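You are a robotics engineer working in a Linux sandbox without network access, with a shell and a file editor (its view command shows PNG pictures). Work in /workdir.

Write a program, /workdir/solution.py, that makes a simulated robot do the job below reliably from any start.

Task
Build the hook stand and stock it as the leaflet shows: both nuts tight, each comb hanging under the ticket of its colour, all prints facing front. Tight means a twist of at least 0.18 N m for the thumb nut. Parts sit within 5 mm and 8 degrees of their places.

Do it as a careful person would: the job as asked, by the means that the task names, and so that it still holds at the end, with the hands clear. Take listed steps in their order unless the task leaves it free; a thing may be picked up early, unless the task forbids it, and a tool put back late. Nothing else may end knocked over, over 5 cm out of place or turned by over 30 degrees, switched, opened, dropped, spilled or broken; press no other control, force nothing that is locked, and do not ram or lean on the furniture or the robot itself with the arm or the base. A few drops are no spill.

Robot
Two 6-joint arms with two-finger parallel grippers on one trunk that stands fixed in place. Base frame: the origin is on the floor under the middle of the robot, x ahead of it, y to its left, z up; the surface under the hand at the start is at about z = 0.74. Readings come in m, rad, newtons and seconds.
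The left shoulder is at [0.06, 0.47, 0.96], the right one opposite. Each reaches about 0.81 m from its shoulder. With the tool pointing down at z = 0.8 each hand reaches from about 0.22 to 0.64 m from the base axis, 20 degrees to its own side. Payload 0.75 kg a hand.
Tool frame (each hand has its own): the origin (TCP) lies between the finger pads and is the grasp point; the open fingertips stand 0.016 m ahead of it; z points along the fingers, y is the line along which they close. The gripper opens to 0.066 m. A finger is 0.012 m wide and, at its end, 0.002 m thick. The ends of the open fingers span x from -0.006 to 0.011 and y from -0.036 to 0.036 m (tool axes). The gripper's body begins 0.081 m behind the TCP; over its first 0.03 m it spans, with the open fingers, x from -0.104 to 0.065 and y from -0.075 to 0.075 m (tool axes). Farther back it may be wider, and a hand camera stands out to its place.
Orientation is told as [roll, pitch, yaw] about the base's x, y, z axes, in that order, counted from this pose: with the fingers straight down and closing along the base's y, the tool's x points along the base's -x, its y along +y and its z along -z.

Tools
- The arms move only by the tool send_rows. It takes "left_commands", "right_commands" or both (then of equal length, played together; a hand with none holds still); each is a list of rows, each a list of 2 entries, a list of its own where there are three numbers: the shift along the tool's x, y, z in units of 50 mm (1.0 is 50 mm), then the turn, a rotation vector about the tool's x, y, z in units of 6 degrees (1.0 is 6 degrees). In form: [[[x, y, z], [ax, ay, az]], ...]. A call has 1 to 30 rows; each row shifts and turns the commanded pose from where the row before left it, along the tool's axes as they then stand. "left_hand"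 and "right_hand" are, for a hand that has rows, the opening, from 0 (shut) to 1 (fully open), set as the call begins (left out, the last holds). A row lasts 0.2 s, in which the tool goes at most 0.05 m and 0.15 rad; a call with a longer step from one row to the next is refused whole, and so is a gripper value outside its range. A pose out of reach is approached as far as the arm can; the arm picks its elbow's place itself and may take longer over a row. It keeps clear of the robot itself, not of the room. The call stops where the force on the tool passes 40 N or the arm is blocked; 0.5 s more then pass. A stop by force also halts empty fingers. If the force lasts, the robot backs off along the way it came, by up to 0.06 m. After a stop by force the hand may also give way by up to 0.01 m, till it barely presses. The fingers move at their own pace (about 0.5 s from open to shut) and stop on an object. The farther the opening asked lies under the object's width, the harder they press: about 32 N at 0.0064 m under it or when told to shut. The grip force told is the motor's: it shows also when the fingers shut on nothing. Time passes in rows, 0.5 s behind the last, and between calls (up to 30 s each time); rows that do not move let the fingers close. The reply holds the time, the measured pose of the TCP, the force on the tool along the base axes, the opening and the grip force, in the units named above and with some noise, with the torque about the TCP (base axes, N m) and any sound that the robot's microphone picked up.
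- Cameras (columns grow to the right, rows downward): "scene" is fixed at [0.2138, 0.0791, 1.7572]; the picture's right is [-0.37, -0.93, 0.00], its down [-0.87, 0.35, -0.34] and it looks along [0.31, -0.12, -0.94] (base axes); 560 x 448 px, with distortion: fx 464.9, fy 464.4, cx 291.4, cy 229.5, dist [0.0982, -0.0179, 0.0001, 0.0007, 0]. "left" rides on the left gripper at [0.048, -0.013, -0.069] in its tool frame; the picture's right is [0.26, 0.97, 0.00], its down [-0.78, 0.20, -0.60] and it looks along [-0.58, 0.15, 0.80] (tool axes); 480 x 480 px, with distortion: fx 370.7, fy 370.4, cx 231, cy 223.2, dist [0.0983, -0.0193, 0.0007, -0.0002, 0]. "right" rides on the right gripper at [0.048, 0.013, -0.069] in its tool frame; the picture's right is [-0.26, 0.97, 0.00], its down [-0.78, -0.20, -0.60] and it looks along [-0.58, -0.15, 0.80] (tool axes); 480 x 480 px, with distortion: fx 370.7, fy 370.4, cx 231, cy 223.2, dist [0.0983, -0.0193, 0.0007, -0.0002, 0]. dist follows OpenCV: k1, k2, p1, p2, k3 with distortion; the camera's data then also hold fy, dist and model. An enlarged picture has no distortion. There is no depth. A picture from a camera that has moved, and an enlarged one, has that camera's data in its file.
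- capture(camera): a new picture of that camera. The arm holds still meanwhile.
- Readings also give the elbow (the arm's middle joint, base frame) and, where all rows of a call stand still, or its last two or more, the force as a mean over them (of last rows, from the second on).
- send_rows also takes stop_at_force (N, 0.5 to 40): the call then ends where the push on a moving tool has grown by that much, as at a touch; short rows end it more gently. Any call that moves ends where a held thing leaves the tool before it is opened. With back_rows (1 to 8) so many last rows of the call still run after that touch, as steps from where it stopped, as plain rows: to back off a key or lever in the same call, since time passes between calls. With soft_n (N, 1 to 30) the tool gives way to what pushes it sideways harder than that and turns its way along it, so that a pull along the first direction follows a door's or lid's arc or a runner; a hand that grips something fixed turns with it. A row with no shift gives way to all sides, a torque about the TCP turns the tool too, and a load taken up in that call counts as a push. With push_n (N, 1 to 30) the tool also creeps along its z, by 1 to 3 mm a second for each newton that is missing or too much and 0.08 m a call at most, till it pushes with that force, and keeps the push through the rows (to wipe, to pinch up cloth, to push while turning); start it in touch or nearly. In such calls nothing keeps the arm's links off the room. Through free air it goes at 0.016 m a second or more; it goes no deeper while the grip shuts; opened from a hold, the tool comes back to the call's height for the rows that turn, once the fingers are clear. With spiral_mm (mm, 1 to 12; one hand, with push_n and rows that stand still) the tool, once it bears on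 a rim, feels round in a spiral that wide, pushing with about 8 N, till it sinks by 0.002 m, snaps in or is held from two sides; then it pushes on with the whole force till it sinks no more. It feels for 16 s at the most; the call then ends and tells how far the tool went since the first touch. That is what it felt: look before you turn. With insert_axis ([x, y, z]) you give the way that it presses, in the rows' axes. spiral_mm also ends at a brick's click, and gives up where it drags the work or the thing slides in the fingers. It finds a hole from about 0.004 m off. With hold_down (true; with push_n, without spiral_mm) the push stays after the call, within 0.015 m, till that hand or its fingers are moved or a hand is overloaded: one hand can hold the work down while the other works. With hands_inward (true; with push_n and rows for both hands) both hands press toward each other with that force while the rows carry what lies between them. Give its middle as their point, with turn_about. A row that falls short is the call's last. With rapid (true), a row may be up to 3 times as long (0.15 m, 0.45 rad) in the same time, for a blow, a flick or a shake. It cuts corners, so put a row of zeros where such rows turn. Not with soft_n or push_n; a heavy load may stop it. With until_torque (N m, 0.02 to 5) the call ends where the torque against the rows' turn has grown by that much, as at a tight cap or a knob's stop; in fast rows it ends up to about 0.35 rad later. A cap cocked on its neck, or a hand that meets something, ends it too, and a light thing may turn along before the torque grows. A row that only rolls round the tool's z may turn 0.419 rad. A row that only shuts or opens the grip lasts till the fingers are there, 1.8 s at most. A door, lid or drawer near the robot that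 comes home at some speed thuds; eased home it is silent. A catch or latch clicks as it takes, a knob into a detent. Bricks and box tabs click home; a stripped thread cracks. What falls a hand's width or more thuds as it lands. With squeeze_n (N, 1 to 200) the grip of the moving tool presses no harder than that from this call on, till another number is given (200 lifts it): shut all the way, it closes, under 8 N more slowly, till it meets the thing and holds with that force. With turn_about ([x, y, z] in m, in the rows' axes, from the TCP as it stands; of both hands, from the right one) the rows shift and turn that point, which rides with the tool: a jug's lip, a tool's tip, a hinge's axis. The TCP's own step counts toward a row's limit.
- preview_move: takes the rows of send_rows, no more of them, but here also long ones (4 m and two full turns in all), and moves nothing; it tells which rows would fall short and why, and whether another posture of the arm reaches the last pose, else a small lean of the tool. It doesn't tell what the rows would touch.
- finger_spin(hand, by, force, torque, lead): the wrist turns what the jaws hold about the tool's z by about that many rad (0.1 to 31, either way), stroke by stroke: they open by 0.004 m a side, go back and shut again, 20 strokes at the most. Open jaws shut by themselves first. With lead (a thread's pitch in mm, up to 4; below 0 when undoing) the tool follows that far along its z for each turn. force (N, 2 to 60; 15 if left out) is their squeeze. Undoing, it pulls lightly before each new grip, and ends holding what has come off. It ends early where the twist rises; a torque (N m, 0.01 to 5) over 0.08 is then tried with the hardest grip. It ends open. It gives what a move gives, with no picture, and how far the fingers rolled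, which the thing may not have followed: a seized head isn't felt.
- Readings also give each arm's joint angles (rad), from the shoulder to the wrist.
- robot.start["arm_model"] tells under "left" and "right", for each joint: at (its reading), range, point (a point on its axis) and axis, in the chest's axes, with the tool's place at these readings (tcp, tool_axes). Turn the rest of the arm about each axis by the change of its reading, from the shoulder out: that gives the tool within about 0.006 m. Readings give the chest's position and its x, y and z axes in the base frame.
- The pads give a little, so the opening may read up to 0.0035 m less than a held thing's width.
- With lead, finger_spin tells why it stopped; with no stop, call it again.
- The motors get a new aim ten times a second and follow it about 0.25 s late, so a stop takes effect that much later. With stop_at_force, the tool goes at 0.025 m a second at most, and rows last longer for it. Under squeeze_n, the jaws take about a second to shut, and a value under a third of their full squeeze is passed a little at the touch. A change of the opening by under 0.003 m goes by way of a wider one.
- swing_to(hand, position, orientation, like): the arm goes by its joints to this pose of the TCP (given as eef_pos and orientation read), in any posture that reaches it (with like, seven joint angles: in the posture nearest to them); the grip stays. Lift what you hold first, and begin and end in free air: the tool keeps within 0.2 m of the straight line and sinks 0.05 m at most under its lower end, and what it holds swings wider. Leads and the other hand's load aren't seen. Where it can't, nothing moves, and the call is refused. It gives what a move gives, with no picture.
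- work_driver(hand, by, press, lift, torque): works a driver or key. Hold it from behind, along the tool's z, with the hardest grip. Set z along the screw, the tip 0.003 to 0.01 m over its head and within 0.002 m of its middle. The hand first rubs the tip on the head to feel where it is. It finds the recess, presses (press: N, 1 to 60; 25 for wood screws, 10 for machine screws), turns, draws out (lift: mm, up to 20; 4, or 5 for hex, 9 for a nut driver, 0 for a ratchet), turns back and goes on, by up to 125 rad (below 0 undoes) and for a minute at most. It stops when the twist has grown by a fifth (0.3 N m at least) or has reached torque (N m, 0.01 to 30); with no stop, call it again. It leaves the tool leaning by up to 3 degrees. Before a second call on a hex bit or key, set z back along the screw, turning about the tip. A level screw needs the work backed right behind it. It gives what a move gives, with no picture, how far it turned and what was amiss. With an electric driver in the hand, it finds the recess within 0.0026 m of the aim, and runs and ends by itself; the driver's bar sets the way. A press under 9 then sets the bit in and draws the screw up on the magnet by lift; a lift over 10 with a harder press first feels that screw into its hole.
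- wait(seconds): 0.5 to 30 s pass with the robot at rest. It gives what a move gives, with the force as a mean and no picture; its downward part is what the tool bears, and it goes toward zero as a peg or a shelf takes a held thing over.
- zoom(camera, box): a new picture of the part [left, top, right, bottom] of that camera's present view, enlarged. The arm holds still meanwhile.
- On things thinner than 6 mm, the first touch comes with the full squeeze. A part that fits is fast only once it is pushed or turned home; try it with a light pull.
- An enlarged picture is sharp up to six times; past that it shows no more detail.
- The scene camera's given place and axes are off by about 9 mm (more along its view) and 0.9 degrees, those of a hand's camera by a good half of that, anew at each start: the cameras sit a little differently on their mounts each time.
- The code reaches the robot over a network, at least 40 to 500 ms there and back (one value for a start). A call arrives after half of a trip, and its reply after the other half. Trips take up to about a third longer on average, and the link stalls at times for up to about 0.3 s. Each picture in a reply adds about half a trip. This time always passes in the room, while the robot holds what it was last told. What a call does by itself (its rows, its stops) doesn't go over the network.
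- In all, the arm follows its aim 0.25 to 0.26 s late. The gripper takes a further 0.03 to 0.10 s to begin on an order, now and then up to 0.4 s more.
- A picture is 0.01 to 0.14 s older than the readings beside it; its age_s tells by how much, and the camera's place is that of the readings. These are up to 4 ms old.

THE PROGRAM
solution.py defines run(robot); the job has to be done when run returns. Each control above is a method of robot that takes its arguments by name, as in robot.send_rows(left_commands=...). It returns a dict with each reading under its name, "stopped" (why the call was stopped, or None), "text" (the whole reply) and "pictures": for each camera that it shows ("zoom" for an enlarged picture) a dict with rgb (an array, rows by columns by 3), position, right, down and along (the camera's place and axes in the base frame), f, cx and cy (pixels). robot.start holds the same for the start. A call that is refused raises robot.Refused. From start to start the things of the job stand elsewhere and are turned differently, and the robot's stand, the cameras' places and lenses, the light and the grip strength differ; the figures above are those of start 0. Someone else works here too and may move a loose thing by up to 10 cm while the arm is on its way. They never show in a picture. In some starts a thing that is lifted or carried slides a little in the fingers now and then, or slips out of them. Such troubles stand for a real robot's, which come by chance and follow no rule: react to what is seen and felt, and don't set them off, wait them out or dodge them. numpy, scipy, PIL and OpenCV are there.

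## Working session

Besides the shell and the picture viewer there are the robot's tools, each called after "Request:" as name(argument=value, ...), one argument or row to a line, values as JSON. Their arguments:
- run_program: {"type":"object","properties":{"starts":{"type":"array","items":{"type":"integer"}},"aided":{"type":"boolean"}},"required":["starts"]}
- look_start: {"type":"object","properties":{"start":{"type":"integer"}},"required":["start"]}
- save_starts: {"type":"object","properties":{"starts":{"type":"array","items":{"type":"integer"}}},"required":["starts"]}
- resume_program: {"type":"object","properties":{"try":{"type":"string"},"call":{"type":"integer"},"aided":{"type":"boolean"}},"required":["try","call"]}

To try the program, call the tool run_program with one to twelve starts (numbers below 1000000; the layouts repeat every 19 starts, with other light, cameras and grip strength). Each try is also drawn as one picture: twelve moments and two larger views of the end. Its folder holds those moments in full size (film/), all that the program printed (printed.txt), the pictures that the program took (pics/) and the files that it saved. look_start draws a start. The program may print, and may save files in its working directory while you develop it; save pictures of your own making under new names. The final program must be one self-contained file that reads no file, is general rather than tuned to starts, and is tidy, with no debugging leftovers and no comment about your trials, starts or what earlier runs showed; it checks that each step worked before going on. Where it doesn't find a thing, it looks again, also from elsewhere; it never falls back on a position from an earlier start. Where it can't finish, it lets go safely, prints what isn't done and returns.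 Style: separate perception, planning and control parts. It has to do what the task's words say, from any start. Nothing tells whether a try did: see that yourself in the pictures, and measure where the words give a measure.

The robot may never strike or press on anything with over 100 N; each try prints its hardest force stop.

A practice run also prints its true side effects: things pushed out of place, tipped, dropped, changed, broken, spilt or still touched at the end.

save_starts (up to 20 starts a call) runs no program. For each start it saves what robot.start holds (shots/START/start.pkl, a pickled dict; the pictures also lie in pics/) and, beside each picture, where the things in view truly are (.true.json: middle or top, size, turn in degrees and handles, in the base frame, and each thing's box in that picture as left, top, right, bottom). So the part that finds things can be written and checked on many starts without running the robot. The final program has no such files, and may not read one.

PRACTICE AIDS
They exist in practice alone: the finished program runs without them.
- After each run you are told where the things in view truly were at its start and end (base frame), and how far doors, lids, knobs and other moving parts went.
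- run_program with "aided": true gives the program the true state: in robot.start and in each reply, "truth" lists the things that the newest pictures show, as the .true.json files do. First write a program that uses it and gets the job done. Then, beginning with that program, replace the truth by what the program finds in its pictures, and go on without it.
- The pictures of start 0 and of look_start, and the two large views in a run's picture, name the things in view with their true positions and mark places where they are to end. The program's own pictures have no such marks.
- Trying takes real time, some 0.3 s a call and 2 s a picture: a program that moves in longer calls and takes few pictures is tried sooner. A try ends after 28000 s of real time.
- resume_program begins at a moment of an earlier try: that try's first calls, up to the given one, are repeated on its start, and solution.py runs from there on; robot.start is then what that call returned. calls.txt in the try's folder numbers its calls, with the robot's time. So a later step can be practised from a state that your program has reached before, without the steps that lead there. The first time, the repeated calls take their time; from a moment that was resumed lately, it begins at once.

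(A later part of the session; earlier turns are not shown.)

```bash
cd /workdir; cat src/e_plan.py | tail -n +401; cat src/d_eyes.py
```

```text
                joints = a + (b - a) * share
                tip = apply(arm.calibration.tool(joints), PINCH)
                need = min(margin, *(least + 0.3 * max(np.linalg.norm(tip - mark) - 15 * MM, 0)
                                      for least, mark in zip(tight, marks)))
                if self.posture(arm, joints, width).clearance(obstacles, margin + MM) < need:
                    return False
            return True

        def length(a, b):
            return 0.3 + np.abs((b - a) * [2, 2, 1.5, 0.7, 0.7, 0.7]).max()

        done, queue = set(), [(0.0, 0.0, [0])]
        while queue:
            _, cost, trail = heapq.heappop(queue)
            if trail[-1] in done or (len(trail) > 1 and not free(nodes[trail[-2]], nodes[trail[-1]])):
                continue
            if trail[-1] == 1:
                return [nodes[k] for k in trail[1:]]
            done.add(trail[-1])
            for k in set(range(len(nodes))) - done:
                total = cost + length(nodes[trail[-1]], nodes[k])
                heapq.heappush(queue, (total + (k != 1) * length(nodes[k], goal), total, trail + [k]))
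        return None

    @staticmethod
    def vias(arm, joints):
        """Postures above and behind a posture, with the hand turned the same way."""
        T = arm.calibration.tool(joints)
        inward = unit((arm.links.shoulder - T[:3, 3] + T[:3, 2] * arm.links.hand) * [1, 1, 0])
        shifts = [UP * up + inward * pull for up, pull in ((0.04, 0.005), (0.09, 0.02), (0.15, 0.05), (0.24, 0.12))]
        shifts += [-T[:3, 2] * 0.06, [-0.06, 0, 0.02], inward * 0.12 + UP * 0.06]
        vias = [arm.calibration.joints_for(shifted(T, shift)) for shift in shifts]
        return [via for via in vias if arm.links.strain(via) < 1.3 and np.abs(via - joints).max() < 1.3]

    def parking(self, arm):
        """A folded posture in which the arm hides least of the table from the scene camera."""
        spots = np.array(list(itertools.product(np.arange(0.25, 0.7, 0.04), np.arange(-0.56, 0.57, 0.04), [0.76])))
        camera, options = self.eyes.scene_camera.world, []
        seen = apply(inv(camera), spots)
        for waist in (-0.3, 0.1, 0.5, 0.9, 1.3, 1.7):
            joints = np.array([arm.sign * waist, -0.6, 1.95, 0.0, 1.6, 0.0])
            body = [Frame("", T, None, frame.shape) for frame, T in zip(arm.body, arm.links.chain(joints))]
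            hidden = (Caster(camera, body).cast(seen[:, :2] / seen[:, 2:])[0] < 8).sum()
            options.append((hidden + 3 * waist, joints))
        return min(options, key=lambda option: option[0])[1]

    def viewpoints(self, arm, point, distances, heights):
        """Poses of a hand whose camera looks at a point: the easiest one for each place of the camera."""
        found = []
        for distance, height, bearing in itertools.product(distances, heights, range(0, 360, 20)):
            along = about_z(bearing * DEG) @ about_y(height * DEG) @ X
            right = unit(np.cross(along, UP))
            camera = pose(point - along * distance, np.column_stack([right, np.cross(along, right), along]))
            hands = np.array([camera @ at(yaw=roll) for roll in range(0, 360, 30)]) @ inv(arm.camera.local)
            strain = arm.strain(hands) + 0.1 * np.abs(arm.calibration.true_joints(hands) - arm.joints).max(1)
            found += [[hands[k] for k in np.argsort(strain)[:4] if strain[k] < 0.9]]
        return [hands for hands in found if hands]

    def inspections(self, arm):
        """Poses, well clear of all things, from which a hand's camera sees its own side of the kit in different ways."""
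        obstacles, chosen = self.obstacles(also=self.other(arm).body), []
        for x, y in ((0, 290), (110, 280), (60, 120), (0, 210)):
            point = apply(self.world.table.world, np.array([x, arm.sign * y, 20]) * MM)
            hands = [T for group in self.viewpoints(arm, point, (0.27,), (45, 65)) for T in group
                     if Blocks(self.body(arm, T, arm.FULL_WIDTH, (45.0, 45.0))).clearance(obstacles, MM) > 0]
            if hands:
                postures = arm.calibration.true_joints(np.array(hands))
                known = arm.calibration.true_joints(np.array([arm.hand.world, *chosen]))
                novelty = np.linalg.norm(postures[:, None] - known, axis=2).min(1)
                chosen.append(hands[np.argmin(np.abs(novelty - 1.3) + arm.links.strain(postures))])
        return chosen

    def rounds(self, first):
        """Arms and points of the table to look at in a search, beginning with this point if there is one."""
        points = apply(self.world.table.world, np.array(list(itertools.product((-80, 130), range(-400, 500, 200), [0]))) * MM)
        points = points[np.argsort(points[:, 1], kind="stable")]
        for point in ([] if first is None else [first]) + list(points):
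            for arm in self.arms:
                if arm.sign * point[1] > -0.1:
                    yield arm, point

    def outlooks(self, arm, point, heights):
        """Poses, well clear of all things, from which a hand's camera looks at a point."""
        obstacles = self.obstacles(also=self.other(arm).body)
        for hands in self.viewpoints(arm, point, (0.28,), heights):
            yield from itertools.islice((T for T in hands if Blocks(
                self.body(arm, T, arm.FULL_WIDTH, (35.0, 35.0))).clearance(obstacles, MM) > 0), 1)

    def overlook(self, arm, point):
        """An easy pose from which a hand's camera looks down at a point as steeply as it can; or None."""
        for height in (75, 55, 38):
            if hands := list(self.outlooks(arm, point, (height,))):
                return min(hands, key=arm.strain)
        return None

    def vantage(self, arm, parts):
        """The pose from which a hand's camera shows these parts best; or None."""
        middle = np.mean([apply(part.world, part.shape.middle) for part in parts], 0)
        fit, options = Fit([self.eyes.lenses[arm]], parts, self.eyes.scenery(), {arm.hand: doubt(1, 1)}), [(0.0, None)]
        for T in list(self.outlooks(arm, middle, (20, 40, 65))):
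            with arm.imagined(T):
                fit.sample()
            options.append((sum(fit.count(part) ** 0.5 for part in parts), T))
        return max(options, key=lambda option: option[0])[1]

    def lookout(self, watcher, part, place, avoid=None):
        """Where the free hand best sees a held part at the mouth of a place; None if it may stay where it is."""
        worker, eyes = self.other(watcher), self.eyes
        hands = [place.pose(s) @ inv(part.local) for s in (0, place.length)]
        hands += [hands[0] @ back(STANDOFF)]
        busy = Blocks([item for T in hands for item in self.body(worker, T, 0.04, (12.0, 12.0))])
        obstacles, tips = self.obstacles(also=worker.body), apply(place.pose(place.depth), part.tips)
        carriers = place.parent.chain()[:-1]
        free = {part: eyes.doubt_of(part), worker.hand: doubt(2, 0.3), watcher.hand: doubt(2, 0.3)}
        free.update({carrier: eyes.doubt_of(carrier) for carrier in carriers[:1]})
        fit = Fit([], [part, *(carriers or self.world.mats)], eyes.scenery(), free, limit=80)

        def foresee(*views):
            fit.views = views
            return fit.foresee()

        def blur(T, others=None):
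            with watcher.imagined(T):
                others = foresee(eyes.lenses[worker], *eyes.foreseen(None, tips)) if others is None else others
                fit.normal = np.eye(len(others)) + 0.3 * others + foresee(*eyes.foreseen(watcher, tips))
                sight = unit(tips.mean(0) - watcher.camera.world[:3, 3])
            edge_on = part.kind in FLAT and abs(sight @ place.pose()[:3, 0]) < 0.2
            spreads = [fit.spread(part, place.parent, tip)[:3] * [1, 1, 0.5] for tip in part.tips]
            return np.linalg.norm(spreads, axis=1).mean() * (1 + 3 * edge_on)

        def clear(T):
            blocks = Blocks(self.body(watcher, T, watcher.FULL_WIDTH, (22.0, 22.0)))
            return blocks.clearance(obstacles, MM) > 0 and blocks.clearance(busy, MM) > 0

        hands = [T for group in self.viewpoints(watcher, tips.mean(0), (0.2, 0.3), (12, 30, 50))
                 for T in itertools.islice(filter(clear, group), len(tips))
                 if avoid is None or gap_between(T, avoid)[0] > 0.06]
        with watcher.imagined(watcher.calibration.tool(self.parking(watcher))):
            usual = foresee(eyes.lenses[worker], *eyes.foreseen(None, tips))
        options = [(blur(T), T) for T in sorted(hands, key=lambda T: blur(T, usual))[:8]]
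        if (avoid is None and clear(watcher.hand.world)) or (avoid is not None and not options):
            options.append((0.8 * blur(watcher.hand.world), None))
        if not options:
            raise Trouble(f"there is no place from which to watch the {part.name}")
        return min(options, key=lambda option: option[0])[1]


# ======================================================================================
# Perception: keeping the world up to date with the robot's cameras
# ======================================================================================

class Eyes:
    """Takes pictures and measures from them where the kit, its parts and the hands are."""
    SEEN, SURE, CERTAIN, FIELD = 0.4, 0.55, 0.7, 0.13

    def __init__(self, robot, world, arms):
        self.robot, self.world, self.arms = robot, world, arms
        pictures = robot.start["pictures"]
        self.scene_camera = Frame("scene camera", camera_pose(pictures["scene"]))
        self.lenses = {arm: View(pictures[arm.side], arm.camera) for arm in arms}
        self.lenses[None] = View(pictures["scene"], self.scene_camera)

    def scenery(self):
        return self.world.things() + [frame for arm in self.arms for frame in arm.body]

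    def take(self, arm, reply):
        picture = next(iter(reply["pictures"].values()))
        if arm:
            arm.read_picture(picture)
        return View(picture, self.lenses[arm].camera)

    def capture(self, arm=None):
        """A whole picture of a hand's camera, or of the scene camera."""
        return self.take(arm, self.robot.capture(camera=arm.side if arm else "scene"))

    def box(self, arm, point, field):
        """The part of a camera's picture that shows a field of this width round a point."""
        lens = self.lenses[arm]
        depth = max(apply(inv(lens.camera.world), point)[2], 0.02)
        half = np.clip(field / depth * lens.focal[0] / lens.size[1], 1 / 6, 1) * lens.size / 2
        middle = np.clip(lens.project(point), half, lens.size - half)
        return np.concatenate([middle - half, middle + half])

    def zooms(self, arm, points, field):
        """Enlarged pictures that together show those of the points which the camera can see."""
        views = []
        for point in points:
            if self.lenses[arm].shows(point) and not any(view.shows(point, 60) for view in views):
                box = np.round(self.box(arm, point, field)).astype(int).tolist()
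                views.append(self.take(arm, self.robot.zoom(camera=arm.side if arm else "scene", box=box)))
        return views

    def foreseen(self, arm, points):
        """Views, without pictures, like those that enlarging these points would give."""
        lens, views = self.lenses[arm], []
        for point in points:
            if lens.shows(point) and not any(view.shows(point, 60) for view in views):
                box, view = self.box(arm, point, self.FIELD), copy.copy(lens)
                times = lens.size[0] / (box[2] - box[0])
                view.focal, view.centre = lens.focal * times, (lens.centre - box[:2]) * times
                view.field = lens.flats(box.reshape(2, 2))
                views.append(view)
        return views

    def doubt_of(self, part, scale=1.0):
        """How far a part may be from where it was last known: in the fingers, in a place, or lying loose."""
        spin = np.array([0, 0, 15 * (part.kind == "nut")])
        if part.place is None:
            turn = spin + (1.2, 2.0 * scale, 1.2)
            return doubt(np.multiply((1.5, 0.5, 1.5), scale), turn, inv(part.local) @ pose(PINCH))
        if part.place.depth:
            sway = np.array([0.8, 0.8, 0]) * (part.kind == "bar")
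            resting = part.seated or part.parent is self.world.table
            rocking = min(1.5, MM / (resting * np.ptp(part.tips[:, 1]) / 2 + 1e-6) / DEG)
            turn = spin + np.multiply((rocking, 1.5, rocking), scale)
            return doubt((sway + 0.7) * scale, turn, pose(part.tips.mean(0)))
        level = inv(part.world) @ pose(apply(part.world, part.shape.balance))
        shift = 2.5 * scale
        turn = spin[2] or shift * MM / part.shape.radius / DEG
        if tilt_of(part.world) < 3 * DEG:
            return doubt((shift, shift, 0.2), (0.1, 0.1, turn), level)
        return doubt((shift, shift, 2.5), (5, 5, 1.5 * turn), level)

    def measure(self, views, focus=(), scale=1.0):
        """Fits the hands that took these views and the parts in focus to all that stands firm."""
        world = self.world
        arms = [arm for arm in self.arms if any(view.camera is arm.camera for view in views)]
        firm = [part for part in world.known() if part.place and (part.place.depth or part is world.base)]
        firm = [part for part in firm if any(Fit.in_sight(view, part) for view in views)]
        loose = [part for part in focus if part not in firm or scale > 1]
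        free = {part: self.doubt_of(part, 0.4 if part is world.base else 1.0) for part in firm}
        free.update({arm.hand: arm.calibration.uncertainty(arm.joints) for arm in arms})
        free.update({part: self.doubt_of(part, scale) for part in loose})
        if not free:
            raise Trouble("nothing known is in sight")
        order = [world.base] * (world.base in firm and world.base not in loose) + [arm.hand for arm in arms]
        order += [part for part in focus[::-1] if part in free and part not in order]
        before = {frame: frame.local for frame in free}
        fit = fit_in_turn(views, world.mats + list(dict.fromkeys(firm + loose)), self.scenery(), free, order)
        fit.seen = {part: fit.support(part) for part in {*focus, *firm}}
        for arm in arms:
            self.learn(arm, fit, [view for view in views if view.camera is arm.camera])
        for part in fit.seen:
            if not (part in focus or part is world.base) or not self.convinces(part, fit.seen[part]):
                part.local = before[part]
            world.settle(part)
        return fit

    def convinces(self, part, support):
        """A part that is felt between the fingers need not be seen as well as others."""
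        return support >= (self.SEEN if part.place else 0.25)

    def learn(self, arm, fit, views):
        support = max(fit.support(view=view) for view in views)
        if support > 0.3:
            sure = fit.spread(arm.hand, self.world.table, np.zeros(3)) < Calibration.NOISE * 1.5
            arm.calibration.learn(arm.joints, arm.hand.world, support > 0.45 and sure.all())
        arm.place_frames()

    def sight(self, views, part, carrier=None, or_at=None):
        """Measures a part, and what is to carry it; tells whether the part was seen.

        If it does not quite fit where it should be, it is sought more widely, and round another pose as well.
        """
        starts = [part.local] + ([] if or_at is None else [inv(part.parent.world) @ or_at])
        fit = self.measure(views, [part] + [carrier] * (carrier is not None))
        stand = [other for other in fit.seen if other is not part and self.world.base in other.chain()]
        for group, least in ((stand, 0.3), ([carrier] * (carrier is not None), 0.2)):
            counts = [fit.count(other) for other in group]
            if sum(counts) > 100 and np.average([fit.seen[other] for other in group], weights=counts) < least:
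                raise Missing(self.world.base if group is stand else carrier)
        best, local, enough = fit.seen[part], part.local, self.SURE if or_at is None else self.CERTAIN
        for part.local in starts:
            if best < enough and (support := self.measure(views, [part], 3.5).seen[part]) > best + 0.06:
                best, local = support, part.local
        part.local = local
        return self.convinces(part, best)

    def follow(self, part, least):
        """Looks for a long loose part, with all that it carries, round its last place; tells whether it was seen so well."""
        last = part.world
        if self.search(self.zooms(None, [last[:3, 3]], 0.56), part, last) > least:
            return True
        self.world.lay(part, last)
        return False

    @staticmethod
    def find_mount(arm, views):
        """Finds the camera's place on the hand from the open fingers; tells how well the worse one fits.

        The fingers alone are dark in all views, so they stand out in the brightest mix of these.
        """
        mix, free, results = copy.copy(views[0]), {arm.camera: doubt(3.3, 0.4)}, []
        mix.image = np.max([view.image for view in views], 0)
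        for shift in itertools.product((-7, 0, 7), (-7, 0, 7), range(-14, 15, 7)):
            arm.camera.local = shifted(arm.told_mount, np.multiply(shift, MM))
            fit = Fit([mix], arm.fingers, arm.fingers, free).solve()
            results.append((min(map(fit.support, arm.fingers)), arm.camera.local[:3, 3]))
        arm.camera.local = pose(max(results, key=lambda result: result[0])[1], arm.told_mount[:3, :3])
        return min(map(Fit(views, arm.fingers, arm.fingers, free).solve().support, arm.fingers))

    def calibrate(self, arm, looks):
        """Finds the camera's place on the hand, then the arm's errors from each look; tells whether all that fits."""
        if self.find_mount(arm, [view for view, _ in looks]) < self.SEEN:
            return False
        now, supports = arm.joints, []
        for view, arm.joints in looks:
            arm.place_frames()
            supports.append(self.measure([view]).support(view=view))
        arm.joints = now
        arm.place_frames()
        return np.median(supports) > 0.45

    def kit_guesses(self, view):
        """The likeliest poses of the kit, by the look of its two grey mats on the wooden table."""
        def warmth(colours):
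            return np.float32(tones(colours).imag + 0.35 * np.log(colours.mean(-1) + 12))

        def grid(xs, ys):
            return np.stack(np.meshgrid(np.arange(*xs, 5 * MM), np.arange(*ys, 5 * MM), 0.0), -1)[:, :, 0]

        table, found = self.world.table, []
        ground, around = grid((0, 1.1), (-0.9, 0.9)) + UP * TABLE_HEIGHT, grid((-0.17, 0.27), (-0.5, 0.5))
        seen = warmth(view.sample(view.project(ground)))
        for yaw in range(-12, 13, 3):
            table.local = pose((0.42, 0, TABLE_HEIGHT), about_z(yaw * DEG))
            x, y, _ = np.moveaxis(around @ about_z(yaw * DEG) / MM, -1, 0)
            near = np.min([np.max([MAT_X[0] - x, x - MAT_X[1], low - y, y - high], 0) for low, high in MATS_Y], 0) < 35
            rays = apply(inv(view.camera.world), around[near] + table.local[:3, 3])
            expected = warmth(Caster(view.camera.world, self.world.things()).cast(rays[:, :2] / rays[:, 2:])[1])
            pattern = np.zeros(near.shape, np.float32)
            pattern[near] = expected - expected.mean()
            scores = cv2.matchTemplate(seen, pattern, cv2.TM_CCORR)
            for row, column in np.argwhere(scores == cv2.dilate(scores, np.ones((9, 9)))):
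                found.append((scores[row, column], pose(ground[row, column] - around[0, 0], about_z(yaw * DEG))))
        return distinct(found, 5, 0.03, 5 * DEG)

    def find_kit(self):
        """Finds the mats with what stands on them, and sets the scene camera right by them."""
        view, world, camera = self.capture(), self.world, self.scene_camera.local
        for kind in KINDS:
            for part, place in zip(world.of_kind(kind), world.holders(kind)):
                world.put(part, place)
        subjects, results = world.things()[1:], []
        free = {world.table: doubt((8, 8, 0.01), (0.01, 0.01, 1.5)), self.scene_camera: doubt((6, 6, 9), 0.7)}
        for world.table.local in self.kit_guesses(view):
            fit = Fit([view], subjects, self.scenery(), free).solve()
            results.append((fit.support(), fit.state()))
            self.scene_camera.local = camera
        support, state = max(results, key=lambda result: result[0])
        if support < self.SEEN:
            raise Trouble("the kit's mats were not found")
        fit.restore(state)
        views = self.overview()
        Fit(views, subjects, self.scenery(), {self.scene_camera: doubt(4, 0.3)}).solve()
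        return views

    def overview(self):
        """Enlarged pictures of the whole work place."""
        spots = apply(self.world.table.world, np.array([(40, 330, 20), (40, -10, 0), (30, -340, 20)]) * MM)
        return [view for spot in spots for view in self.zooms(None, [spot], 0.52)]

    def colour_shares(self, views, part, colours):
        """For each colour, how many pixels of the part's place show it, and how many pixels that place has."""
        pixels = []
        for view in views:
            rows, columns = np.nonzero(cv2.erode(silhouette(view, [(part.shape, part.world)]), np.ones((3, 3))))
            spots = np.column_stack([columns, rows])[::1 + len(rows) // 300]
            if len(spots):
                (own, paint), (scene, _) = (Caster(view.camera.world, things).cast(view.flats(spots))
                                            for things in ([part], self.scenery()))
                spots = spots[(own < 8) & (own < scene + MM) & (likeness(paint, part.shape.colour) > 0)]
                pixels.append(view.image[spots[:, 1], spots[:, 0]] * colour_gain(view, self.scenery()))
        pixels = np.vstack([np.zeros((0, 3)), *pixels])
        return np.array([(likeness(pixels, colour) > 0).sum() for colour in colours]), len(pixels)

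    def colours_place(self, views, part):
        """Whether a part's colour fills its place in a holder, though shade may hide its edges."""
        (count,), total = self.colour_shares(views, part, [part.shape.colour])
        return bool(part.place.depth and part.colour) and count > 0.5 * total > 10

    def check_holders(self, views):
        """Sorts out which colour stands in which holder, and which holders are empty."""
        world = self.world
        for kind in ("comb", "ticket"):
            parts = world.of_kind(kind)
            places = [part.place for part in parts]
            counts = [self.colour_shares(views, part, COLOURS.values()) for part in parts]
            shares = np.array([count / (total + 10) for count, total in counts])
            order = max(itertools.permutations(range(len(parts))), key=lambda row: shares[row, range(len(row))].sum())
            for part, index in zip(parts, order):
                world.put(part, places[index])
        for part in world.known():
            if self.absent(views, part):
                world.lose(part)

    def absent(self, views, part):
        """Whether these views should show a part at its place and do not."""
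        fit = Fit(views, [part], self.scenery(), {part: self.doubt_of(part)}).solve()
        absent = fit.count() > 10 and fit.support() < self.SEEN
        if absent or part.place.depth:
            fit.restore(fit.priors)
        return absent

    def close_up(self, part):
        """Enlarged pictures of the scene camera that show a part."""
        return self.zooms(None, [apply(part.world, part.shape.middle)], max(3.5 * part.shape.radius, self.FIELD))

    def search(self, views, part, like=None):
        """Looks for a part wherever it may sit or lie in these views, or only turned like a given pose.

        Tells how well the best find fits them.
        """
        world, found = self.world, [(0.0, None, None)]
        world.lose(part)
        maps = [self.evidence(view, part) for view in views]

        def candidates():
            yield [place.rest or place for place in world.vacancies(part.kind)]
            for lies in [part.lies[:1]] if part is world.base else [part.lies[:1], part.lies[1:]]:
                poses = [T for view, evidence in zip(views, maps)
                         for T in sightings(view, evidence, part.shape, lies, world.ground)]
                poses = poses if like is None else [T for T in [like, *poses] if gap_between(like, T)[1] < 90 * DEG]
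                yield [world.spot(T) for T in poses]

        for places in candidates():
            for place in places:
                world.put(part, place)
                if all((earlier.misfit(part) > np.array([5 * MM, 9 * DEG])).any() for _, earlier, _ in found[1:]):
                    found.append((self.likelihood(views, part), place, part.world))
            world.lose(part)
            if part.kind != "hook" and max(entry[0] for entry in found) > self.CERTAIN:
                break
        score, place, T = max(found, key=lambda entry: entry[0])
        if score:
            world.put(part, place if place.depth else world.spot(T), T)
        return score

    def likelihood(self, views, part):
        """Fits a part to the views near its place; tells from 0 to 1 how well its edges and its colour show there."""
        fit = Fit(views, [part], self.scenery(), {part: self.doubt_of(part, 2.0)}).solve()
        if fit.support() < self.SEEN:
            return 0.0
        (count,), total = self.colour_shares(views, part, [part.shape.colour])
        return fit.support() * min(1, fit.count() / 30) * min(1, 0.5 + count / total) if count > 0.2 * total else 0.0

    def locate(self, views, part):
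        """Searches these views of the scene camera; for a small part, enlargements of what could be that part."""
        if part.shape.radius < 0.1:
            self.world.lose(part)
            found = [[view.on_level(blob, TABLE_HEIGHT + 10 * MM)
                      for blob in blobs(view, self.evidence(view, part), part.shape)] for view in views]
            spots = [spot for group in itertools.zip_longest(*found) for spot in group if spot is not None]
            views = self.zooms(None, spots[:5], max(3.5 * part.shape.radius, self.FIELD))
        return self.search(views, part)

    def evidence(self, view, part):
        """Where the picture has the part's colour on the table without a known thing to account for it."""
        world = self.world
        evidence = likeness(view.image * colour_gain(view, self.scenery()), part.shape.colour)
        known = [thing for thing in self.scenery() if thing is not world.table and thing not in world.mats]
        alike = [thing for thing in known if likeness(thing.shape.colour, part.shape.colour) > 0]
        hidden = silhouette(view, [(thing.shape, thing.world) for thing in known]) > 0
        evidence[hidden] = np.maximum(evidence[hidden], -0.15)
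        evidence[cv2.dilate(silhouette(view, [(thing.shape, thing.world) for thing in alike]), np.ones((5, 5))) > 0] = -0.3
        pixels = np.stack(np.meshgrid(*map(np.arange, view.size)), -1)
        x, y, _ = np.moveaxis(apply(inv(world.table.world), view.on_level(pixels, TABLE_HEIGHT + 10 * MM)) / MM, -1, 0)
        evidence[(x < TABLE_FRONT - 10) | (x > 265) | (y < TABLE_END - 5) | (y > 530)] = -0.3
        return np.float32(evidence)
```

```bash
cd /workdir; cat src/b_parts.py
```

```text
# ======================================================================================
# The kit and the grippers, in millimetres. A part's x points to the stand's back, z up.
# ======================================================================================

TABLE_HEIGHT = 0.74
ROOM_GREY = np.array([150.0, 148.0, 138.0])
BLUE, STEEL, WHITE, CHROME = (62, 108, 160), (200, 203, 200), (195, 198, 194), (155, 155, 150)
HOLDER, MAT, WOOD, BOARD = (78, 80, 80), (100, 106, 108), (205, 190, 150), (250, 228, 180)
YELLOW, RED, BLACK, PAPER = (235, 205, 40), (160, 40, 36), (46, 46, 43), (235, 232, 220)
COLOURS = {"green": (25, 125, 65), "pink": (215, 105, 150), "orange": (225, 120, 45), "purple": (115, 65, 170)}
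PALETTE = (BLUE, YELLOW, RED, *COLOURS.values())

PLATE_TOP, SOCKET_TOP, GROOVE_TOP, SLOT_TOP = 14.0, 44.0, 31.6, 23.9
POST_X, POST_Y, SLOT_X = 42.8, 150.0, -61.2
POST_LENGTH, STUD_TOP, BAR_HEIGHT = 135.0, 166.0, 20.0
NUT_HEIGHT, PITCH, THREAD_TURNS = 16.3, 1.0, 6.2
SEATS = dict(zip(COLOURS, (102.0, 34.0, -34.0, -102.0)))
RIBS = (-120, -84, -52, -16, 16, 52, 84, 120)
HOOK_FLOOR, HOOK_TOP, HOOK_LEG = 2.0, 13.1, 26.9
WIRE_Z, WIRE_BEND, WIRE_TIP = -18.8, -70.0, (-83.5, 0.0, -14.3)
CARD_HEIGHT, HOLE_LOW, HOLE_TOP = 110.0, 81.0, 92.0
COMB_X = -50.0
SIGN_LEAN = 17 * DEG  # keeps the gripper's body off the combs while the sign goes in
MAT_TOP, RAIL_X, RAIL_TOP = 6.0, -0.3, 46.1

# Places in the kit's frame, which lies on the table between the two mats.
TABLE_FRONT, TABLE_END, MAT_X, MATS_Y = -165, -500, (-110, 214.2), ((200.3, 405), (-414.7, -210.4))
UPRIGHT_HOLDERS = ((185, 245), (185, 305))
TICKET_HOLDERS = ((-5, 240), (75, 240), (-5, 310), (75, 310))
COMB_HOLDERS = ((179.8, -335), (99.8, -255), (179.8, -255), (99.8, -335))
HOOK_HOLDERS = (-233, -285, -337, -389)
PANEL_HOLDER, SIGN_HOLDER = (50, 380), (-85, 275)


def base_shape():
    plate = Solid([(x * (72.5 - cut), y * (170 - cut), z) for x in (-1, 1) for y in (-1, 1)
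                   for cut, z in ((0.6, 2.5), (0, 3.1), (0, PLATE_TOP - 1.2), (1.2, PLATE_TOP))], BLUE)
    solids = [plate, box(span(58), span(155), (0, 2.5), BLACK, edges=False)]
    for y in (POST_Y, -POST_Y):
        solids += pocket((POST_X, y), (10.45, 10.45), 3.8, (PLATE_TOP, SOCKET_TOP), (1.3, 2.4), BLUE)
    solids += pocket((POST_X, 0), (2.05, 135.7), 3.8, (PLATE_TOP, GROOVE_TOP), (1.2, 2.4), BLUE, ends=False)
    return Shape(solids + pocket((SLOT_X, 0), (2.4, 60.5), 3.9, (PLATE_TOP, SLOT_TOP), (1.4, 2.2), BLUE))


def bar_shape():
    ribs = [prism([(y - 1.5, 20), (y + 1.5, 20), (y + 1.5, 21.2), (y + 0.4, 23), (y - 0.4, 23), (y - 1.5, 21.2)],
                  0, span(9), STEEL) for y in RIBS]
    holes = [(circle(4.4, (0, y, BAR_HEIGHT))[::-1], UP, (30, 45, 60)) for y in (POST_Y, -POST_Y)]
    return Shape([box(span(9.9), span(164), (0, BAR_HEIGHT), BLUE)] + ribs, holes)


def nut_shape():
    angles = (np.arange(8) + 0.5) * np.pi / 4
    grip = prism(np.column_stack([np.cos(angles), np.sin(angles)]) * 14.1, 2, (4.3, NUT_HEIGHT), RED, smooth=np.pi)
    return Shape([grip, rod((0, 0, 0), (0, 0, 4.3), 9, RED)],
                 [(circle(3.2, (0, 0, NUT_HEIGHT), 8)[::-1], UP, (50, 25, 22))])


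def hook_shape():
    legs = [prism([(side * 13.4, 0), (side * 10.4, 0), (side * 10.4, 3 - drop), (side * 12.4, -drop),
                   (side * 13.4, -drop)], 1, span(14), WHITE) for side, drop in ((-1, HOOK_LEG), (1, 12))]
    bend = WIRE_BEND, 0, WIRE_Z
    wire = [rod((-13.4, 0, WIRE_Z), bend, 1.9, CHROME), rod(bend, WIRE_TIP, 1.9, CHROME)]
    return Shape([box(span(13.4), span(14), (0, HOOK_FLOOR), WHITE)] + legs + wire
                 + pocket((0, 0), (1.9, 10.4), 3.4, (HOOK_FLOOR, HOOK_TOP), (1.25, 2.15), WHITE))


def comb_shape(colour):
    card, knee = span(1.15), HOLE_TOP - 3
    solids = [box(card, span(26), (0, HOLE_LOW), colour), box(card, span(26), (HOLE_TOP, CARD_HEIGHT), colour),
              box((-5, -1.15), span(15), (12, 71), colour, edges=False)]
    for side in (-1, 1):
        solids.append(box(card, (side * 5.5, side * 26), (HOLE_LOW, knee), colour))
        solids.append(prism([(side * 26, knee), (side * 5.5, knee), (side * 2.5, HOLE_TOP), (side * 26, HOLE_TOP)],
                            0, card, colour))
    return Shape(solids)


def ticket_shape(colour):
    return Shape([box(span(1.4), span(23), (13.7, 41), colour), box(span(1.4), span(10), (0, 13.7), colour)])


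def holder(middle, half, wall, top):
    return pocket(middle, half, wall, (MAT_TOP, top), (0.01, 0.01), HOLDER)


def left_mat_shape():
    solids = [box(MAT_X, MATS_Y[0], (0, MAT_TOP), MAT)]
    for middle in UPRIGHT_HOLDERS:
        solids += holder(middle, (11.2, 11.2), 2.8, 26)
    for middle in TICKET_HOLDERS:
        solids += holder(middle, (2.2, 11.2), 2.7, 16.1)
    return Shape(solids + holder(SIGN_HOLDER, (2.4, 61), 2.9, 15.8) + holder(PANEL_HOLDER, (132.2, 1.9), 2.8, 32))


def right_mat_shape():
    solids = [box(MAT_X, MATS_Y[1], (0, MAT_TOP), MAT),
              box(span(9.5, RAIL_X), (-406.6, -215.3), (MAT_TOP, RAIL_TOP - 0.6), HOLDER)]
    for middle in COMB_HOLDERS:
        solids += holder(middle, (1.8, 27.2), 2.7, 21.2)
    return Shape(solids)


def finger_shape(side):
    """One finger in the tool's axes, with its tip's inner face at y = 0."""
    blade = Solid([(x, side * y, 16) for x in (-1.3, 8.7) for y in (-0.1, 1.3)]
                  + [(x, side * y, -28) for x in (-17.2, 17.4) for y in (4.4, 21.1)], BLACK)
    neck = Solid([(x, side * y, -28) for x in (-17.2, 17.4) for y in (4.4, 21.1)]
                 + [(x, side * y, -40) for x in (-22.5, 27) for y in (5.5, 26)], BLACK, edges=False)
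    return Shape([blade, neck, box((-26, 27), (side * 5.5, side * 26), (-70, -40), BLACK, edges=False)])


def hand_shape(side):
    plain = {"colour": BLACK, "edges": False}
    return Shape([box((-21, 20), span(76), (-102, -68), **plain), box((-30, 30), span(42), (-102, -68), **plain),
                  box((-36, 22), span(22), (-135, -80), **plain), box((-108, -36), span(23), (-138, -86), **plain),
                  box(span(33), span(33), (-215, -135), **plain), box((41, 66), span(13, -side * 16), (-94, -69), **plain)])


SHAPES = {
    "base": base_shape(), "bar": bar_shape(), "nut": nut_shape(), "hook": hook_shape(),
    "upright": Shape([box(span(9.95), span(9.95), (0, POST_LENGTH), STEEL),
                      rod((0, 0, POST_LENGTH), (0, 0, STUD_TOP - 1), 2.9, STEEL)]),
    "panel": Shape([box(span(1.5), span(131), (0, 132), BOARD)]),
    "sign": Shape([box(span(2), span(60), (0, 35.8), YELLOW)]),
    **{f"{name} comb": comb_shape(colour) for name, colour in COLOURS.items()},
    **{f"{name} ticket": ticket_shape(colour) for name, colour in COLOURS.items()},
    "left mat": left_mat_shape(), "right mat": right_mat_shape(),
    "left hand": hand_shape(1), "right hand": hand_shape(-1),
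    "first finger": finger_shape(1), "second finger": finger_shape(-1),
    "upper arm": Shape([box((-85, 30), span(35), (-30, 335), BLACK, edges=False)]),
    "forearm": Shape([box(span(30), span(38), (-30, 330), BLACK, edges=False)]),
    "table": Shape([box((TABLE_FRONT, 470), (TABLE_END, 1200), (-30, 0), WOOD, edges=False)]),
    "keep out": Shape([prism([(250, 0), (480, 0), (480, 290), (415, 290)], 1, (-360, 340), PAPER),
                       box((470, 520), span(900), (0, 900), PAPER), box((-200, 470), (535, 900), (0, 110), PAPER),
                       box((-200, 470), (-900, -560), (0, 110), PAPER)]),
    "head room": Shape([box(span(72), span(72), (80, 200), BLACK)]),
    "platform": Shape([box((-300, 180), span(600), (600, 835), BLACK)]),
}

X, Y = np.eye(3)[:2]
PINCH = np.array([3.2, 0.0, 11.0]) * MM

# Where the fingertips can pinch a part: the point, the line along which they close, the width there, and a cost.
Site = namedtuple("Site", "point axis width cost")
# What the job needs to know of a kind of part: its sites, the points that go in first, how many turns about z
# leave it as it is, and how much it minds being held off its balance.
Kind = namedtuple("Kind", "sites tips turns weight")
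KINDS = {
    "base": Kind([Site((POST_X, y, 22), X, 11.7, 0.0) for y in (-115, -60, 0, 60, 115)]
                 + [Site((POST_X, y, 24.5), about_y(lean * DEG) @ X, 15, 1.5) for y in (-115, -60, 60, 115)
                    for lean in (-20, 20)]
                 + [Site((SLOT_X, y, 21), X, 12.6, 0.2) for y in (-45, 0, 45)]
                 + [Site((POST_X, y, z), axis, 28.5, cost) for y in (POST_Y, -POST_Y)
                    for z, axis, cost in ((32, X, 0.0), (40.5, Y, 0.8))],
                 [(0, 170, 0), (0, -170, 0)], 1, 0.0),
    "upright": Kind([Site((0, 0, z), axis, 20, cost) for z, cost in ((122, 0.0), (100, 0.1)) for axis in (X, Y)],
                    [(0, 0, 0)], 4, 1.0),
    "panel": Kind([Site((0, y, 118), X, 3, 0.0) for y in (-50, -25, 0, 25, 50)], [(0, 131, 0), (0, -131, 0)], 1, 1.0),
    "bar": Kind([Site((0, y, 12), X, 19.8, 0.0) for y in (-34, 0, 34)], [(0, POST_Y, 0), (0, -POST_Y, 0)], 2, 1.5),
    "nut": Kind([Site((0, 0, 11.5), about_z(k * 45 * DEG) @ X, 27.5, 0.0) for k in range(4)], [(0, 0, 0)], 8, 0.0),
    "hook": Kind([Site((0, 0, -2), X, 26.8, 0.0), Site((0, 0, 9.5), Y, 27.6, 0.1)]
                 + [Site((0, y, -4), X, 26.8, 0.2) for y in (8, -8)], [(0, 14, -12), (0, -14, -12)], 1, 0.1),
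    "comb": Kind([Site((0, y, 101), X, 2.3, 0.0) for y in (-15, 15)] + [Site((0, 0, 101), Y, 52, 0.6)],
                 [(0, 0, 86.5)], 1, 0.1),
    "ticket": Kind([Site((0, 0, 31), X, 2.8, 0.0), Site((0, 0, 32), Y, 46, 0.5)], [(0, 10, 0), (0, -10, 0)], 1, 0.0),
    "sign": Kind([Site((0, y, 30), X, 4, abs(y) / 60) for y in range(-44, 45, 8)], [(0, 60, 0), (0, -60, 0)], 1, 0.2),
}
FLAT = ("panel", "comb", "ticket", "sign")


class Part(Frame):
    """A part of the kit. Its place is None while it is held or lost.

    It is seated once it was seen to sit well; a nut, once it was felt to be tight.
    """

    def __init__(self, name):
        super().__init__(name, np.eye(4), None, SHAPES[name])
        self.colour, _, self.kind = name.rpartition(" ")
        self.tips = np.array(KINDS[self.kind].tips) * MM
        self.turns = [at(yaw=360 * k / KINDS[self.kind].turns) for k in range(KINDS[self.kind].turns)]
        self.place, self.seated = None, False
        self.lies = []
        for T in sorted(self.shape.resting_poses(), key=tilt_of):
            if all((T @ turn)[2, :3] @ known[2, :3] < 0.99 for known in self.lies for turn in self.turns):
                self.lies.append(T)

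    @property
    def tight(self):
        return self.kind == "nut" and self.seated


class Missing(Trouble):
    def __init__(self, part):
        super().__init__(f"the {part.name} is not where it should be")
        self.part = part


class Moved(Trouble):
    """A part was found a little way off, so the move has to be planned anew."""


class Place:
    """Where a part can sit. Its way leads from the seat into free air, in the parent's axes.

    The part is caught as long as it is less than depth along that way; play is its room there, against a slot's.
    Where the hand cannot bring a part all the way, rest is the place that it slips into when it is let go.
    """

    def __init__(self, parent, seat, depth=0.0, way=None, colour="", play=1.0, rest=None):
        self.parent, self.seat, self.depth, self.colour, self.play = parent, seat, depth * MM, colour, play
        self.rest = rest
        self.way = np.array([(0, 0, 0), *(way or [(0, 0, depth + 20)])]) * MM
        self.marks = np.append(0, np.cumsum(np.linalg.norm(np.diff(self.way, axis=0), axis=1)))
        self.length = self.marks[-1]

    def offset(self, distance):
        """The shift from the seat at this distance along the way, in the base's axes."""
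        shift = np.array([np.interp(distance, self.marks, axis) for axis in self.way.T])
        return self.parent.world[:3, :3] @ (shift + min(distance, 0) * unit(self.way[1]))

    def pose(self, distance=0.0):
        return shifted(self.parent.world @ self.seat, self.offset(distance))

    def turned(self, seat):
        """The same place for a part that sits in it like this."""
        place = copy.copy(self)
        place.seat = seat
        return place

    def progress(self, part):
        """How far along the way the part's tips are."""
        tip, distances = part.tips.mean(0), np.arange(-0.01, self.length, 0.25 * MM)
        shift = self.parent.world[:3, :3].T @ (apply(part.world, tip) - apply(self.pose(), tip))
        way = np.column_stack([np.interp(distances, self.marks, axis) for axis in self.way.T])
        way += np.minimum(distances, 0)[:, None] * unit(self.way[1])
        return distances[np.linalg.norm(way - shift, axis=1).argmin()]

    def misfit(self, part):
        """Distance and angle between a part and the seat, in the best of its equal turns."""
        seats = [self.pose() @ turn for turn in part.turns]
        turn, seat = min(((gap_between(seat, part.world)[1], seat) for seat in seats), key=lambda entry: entry[0])
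        points = part.tips if part.kind == "comb" else np.vstack([part.tips, part.shape.middle])
        return np.linalg.norm(apply(seat, points) - apply(part.world, points), axis=1).max(), turn

    def holds(self, part, slack=1.0):
        """Whether a part sits here as it should."""
        if part.kind == "nut":
            return part.tight
        shift, turn = self.misfit(part)
        rise = abs(part.world[2, 3] - self.pose()[2, 3])
        lean = 7.5 * DEG if part.kind in ("ticket", "sign") else 6 * DEG
        return bool(shift < 4.0 * MM * slack and rise < 2.5 * MM * slack and turn < lean * slack)


class World:
    """The table with the kit on it, as far as it is known."""
    NAMES = ["base", "upright", "upright", "panel", "bar", "nut", "nut", "hook", "hook", "hook", "hook",
             *(f"{colour} {kind}" for kind in ("comb", "ticket") for colour in COLOURS), "sign"]
    STEPS = ["base", "upright", "panel", "bar", "nut", "hook", "comb", "ticket", "sign"]

    def __init__(self):
        self.table = Frame("table", pose(UP * TABLE_HEIGHT), None, SHAPES["table"])
        self.mats = [Frame(name, np.eye(4), self.table, SHAPES[name]) for name in ("left mat", "right mat")]
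        self.bounds = [Frame("keep out", np.eye(4), self.table, SHAPES["keep out"]),
                       Frame("platform", np.eye(4), None, SHAPES["platform"])]
        self.parts = [Part(name) for name in self.NAMES]
        self.base = self.parts[0]

    def of_kind(self, kind):
        return [part for part in self.parts if part.kind == kind]

    def known(self):
        return [part for part in self.parts if all(link.parent for link in part.chain() if link in self.parts)]

    def things(self):
        """All that has a known place and can be seen."""
        return [self.table] + self.mats + self.known()

    def load(self, carrier):
        return [part for part in self.parts if part.parent is carrier]

    def burden(self, part):
        """The parts that have to come off before this one can be taken out."""
        above = {"upright": "bar", "panel": "bar", "bar": "nut"}.get(part.kind) if part.parent is self.base else None
        return self.load(part) + [other for other in self.of_kind(above) if self.on_stand(other)]

    def on_stand(self, part):
        return self.base in part.chain()[1:]

    def ground(self, point):
        """The height of the table, mat or base plate under a point."""
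        x, y, _ = apply(inv(self.table.world), point) / MM
        height = MAT_TOP * any(MAT_X[0] < x < MAT_X[1] and low < y < high for low, high in MATS_Y)
        if self.base.parent and (np.abs(apply(inv(self.base.world), point)) < self.base.shape.high)[:2].all():
            height = PLATE_TOP
        return TABLE_HEIGHT + height * MM

    def put(self, part, place, T=None):
        """Notes a part's place. On the stand, its axes are those of its equal turns that face the front."""
        part.parent, part.place, part.seated = place.parent, place, False
        part.world = place.pose() if T is None else T
        if place.parent is not self.table:
            part.local = min((part.local @ turn for turn in part.turns), key=lambda local: abs(yaw_of(local)))

    def spot(self, T):
        """The place of a part that lies loose in this pose."""
        return Place(self.table, inv(self.table.world) @ T)

    def lay(self, part, T):
        self.put(part, self.spot(T))

    @staticmethod
    def settle(part):
        """A part that is seen within a hair of its seat's height rests on that seat."""
        if part.place and part.place.depth:
            rise = part.local[2, 3] - part.place.seat[2, 3]
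            part.local = shifted(part.local, -UP * rise * (abs(rise) < 2 * MM))

    def lose(self, part):
        """Notes that a part's place is unknown; only the base keeps its load."""
        for other in self.load(part) if part is not self.base else ():
            self.lose(other)
        part.parent, part.place, part.seated = None, None, False

    def holders(self, kind):
        """The places in which parts of this kind come; a hook can also wait on its rail the other way round."""
        seats, depth = {
            "upright": ([at(*spot, MAT_TOP) for spot in UPRIGHT_HOLDERS], 20),
            "panel": ([at(*PANEL_HOLDER, MAT_TOP, 90)], 26),
            "hook": ([at(RAIL_X, y, RAIL_TOP, yaw) for yaw in (0, 180) for y in HOOK_HOLDERS], 27),
            "comb": ([at(*spot, MAT_TOP) @ pose(rotation=about_y(-1.5 * DEG)) for spot in COMB_HOLDERS], 15.2),
            "ticket": ([at(*spot, MAT_TOP) for spot in TICKET_HOLDERS], 10.1),
            "sign": ([at(*SIGN_HOLDER, MAT_TOP)], 9.8),
        }.get(kind, ([], 0))
        return [Place(self.table, seat, depth) for seat in seats]

    def targets(self, kind):
        """The places of this kind on the stand, from left to right; None where what carries them is missing."""
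        base = self.base
        if kind == "sign":
            slot = Place(base, at(SLOT_X, 0, PLATE_TOP), SLOT_TOP - PLATE_TOP)
            leaning = at(SLOT_X + 0.2, 0, PLATE_TOP + 4) @ pose(rotation=about_y(-SIGN_LEAN))
            return [Place(base, leaning, 6.4, [(0, 0, 12), (-12, 0, 34)], rest=slot)]
        if kind in ("upright", "panel", "bar"):
            return {
                "upright": [Place(base, at(POST_X, y, PLATE_TOP), SOCKET_TOP - PLATE_TOP) for y in (POST_Y, -POST_Y)],
                "panel": [Place(base, at(POST_X, 0, PLATE_TOP), GROOVE_TOP - PLATE_TOP, [(0, 0, 38), (-36, 0, 42)])],
                "bar": [Place(base, at(POST_X, 0, PLATE_TOP + POST_LENGTH), STUD_TOP - POST_LENGTH)],
            }[kind]
        carrier = {"nut": "upright", "hook": "bar", "comb": "hook", "ticket": "hook"}[kind]
        carriers = [place and self.sitting(place, carrier) for place in self.targets(carrier)]
        if kind == "nut":
            seat, depth = at(0, 0, POST_LENGTH + BAR_HEIGHT), STUD_TOP - POST_LENGTH - BAR_HEIGHT
            return [upright and Place(upright, seat, depth) for upright in carriers]
        if kind == "hook":
            way = [(0, 0, 16), (-2, 0, 24), (-2, 0, 45)]
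            return [carriers[0] and Place(carriers[0], at(0, y, BAR_HEIGHT), 12, way) for y in SEATS.values()]
        if kind == "ticket":
            return [hook and Place(hook, at(0, 0, HOOK_FLOOR), HOOK_TOP - HOOK_FLOOR, colour=colour)
                    for hook, colour in zip(carriers, COLOURS)]
        seat, tip, rise = at(COMB_X, 0, WIRE_Z + 1.9 - HOLE_TOP), WIRE_TIP[0] - COMB_X, WIRE_TIP[2] - WIRE_Z
        way = [(-3, 0, 3.4), (WIRE_BEND - COMB_X, 0, 3.4), (tip, 0, 3.4 + rise), (tip - 22, 0, 3.4 + rise)]
        return [hook and Place(hook, seat, 4.6 - tip, way, colour, 2.2) for hook, colour in zip(carriers, COLOURS)]

    def finished(self, base_pose):
        """A world like this one in which the stand is complete."""
        world = World()
        world.table.local = self.table.local
        world.lay(world.base, base_pose)
        for kind in self.STEPS[1:]:
            for part, place in zip(world.of_kind(kind), world.targets(kind)):
                world.put(part, place)
        return world

    def sitting(self, place, kind):
        """The part of this kind that was put into a place, if any."""
        for part in self.of_kind(kind):
            if part.place and part.place.depth and part.parent is place.parent:
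                if gap_between(part.place.seat, place.seat)[0] < 10 * MM:
                    return part
        return None

    def home(self, place, kind):
        """The part that fills a place as it should, if any."""
        part = self.sitting(place, kind)
        return part if part and part.seated and part.colour == place.colour else None

    def vacancies(self, kind):
        """The holders and places on the stand in which no part of this kind sits."""
        places = self.holders(kind) + (self.targets(kind) if self.base.parent and kind != "base" else [])
        return [place for place in places if place and not self.sitting(place, kind)]
```

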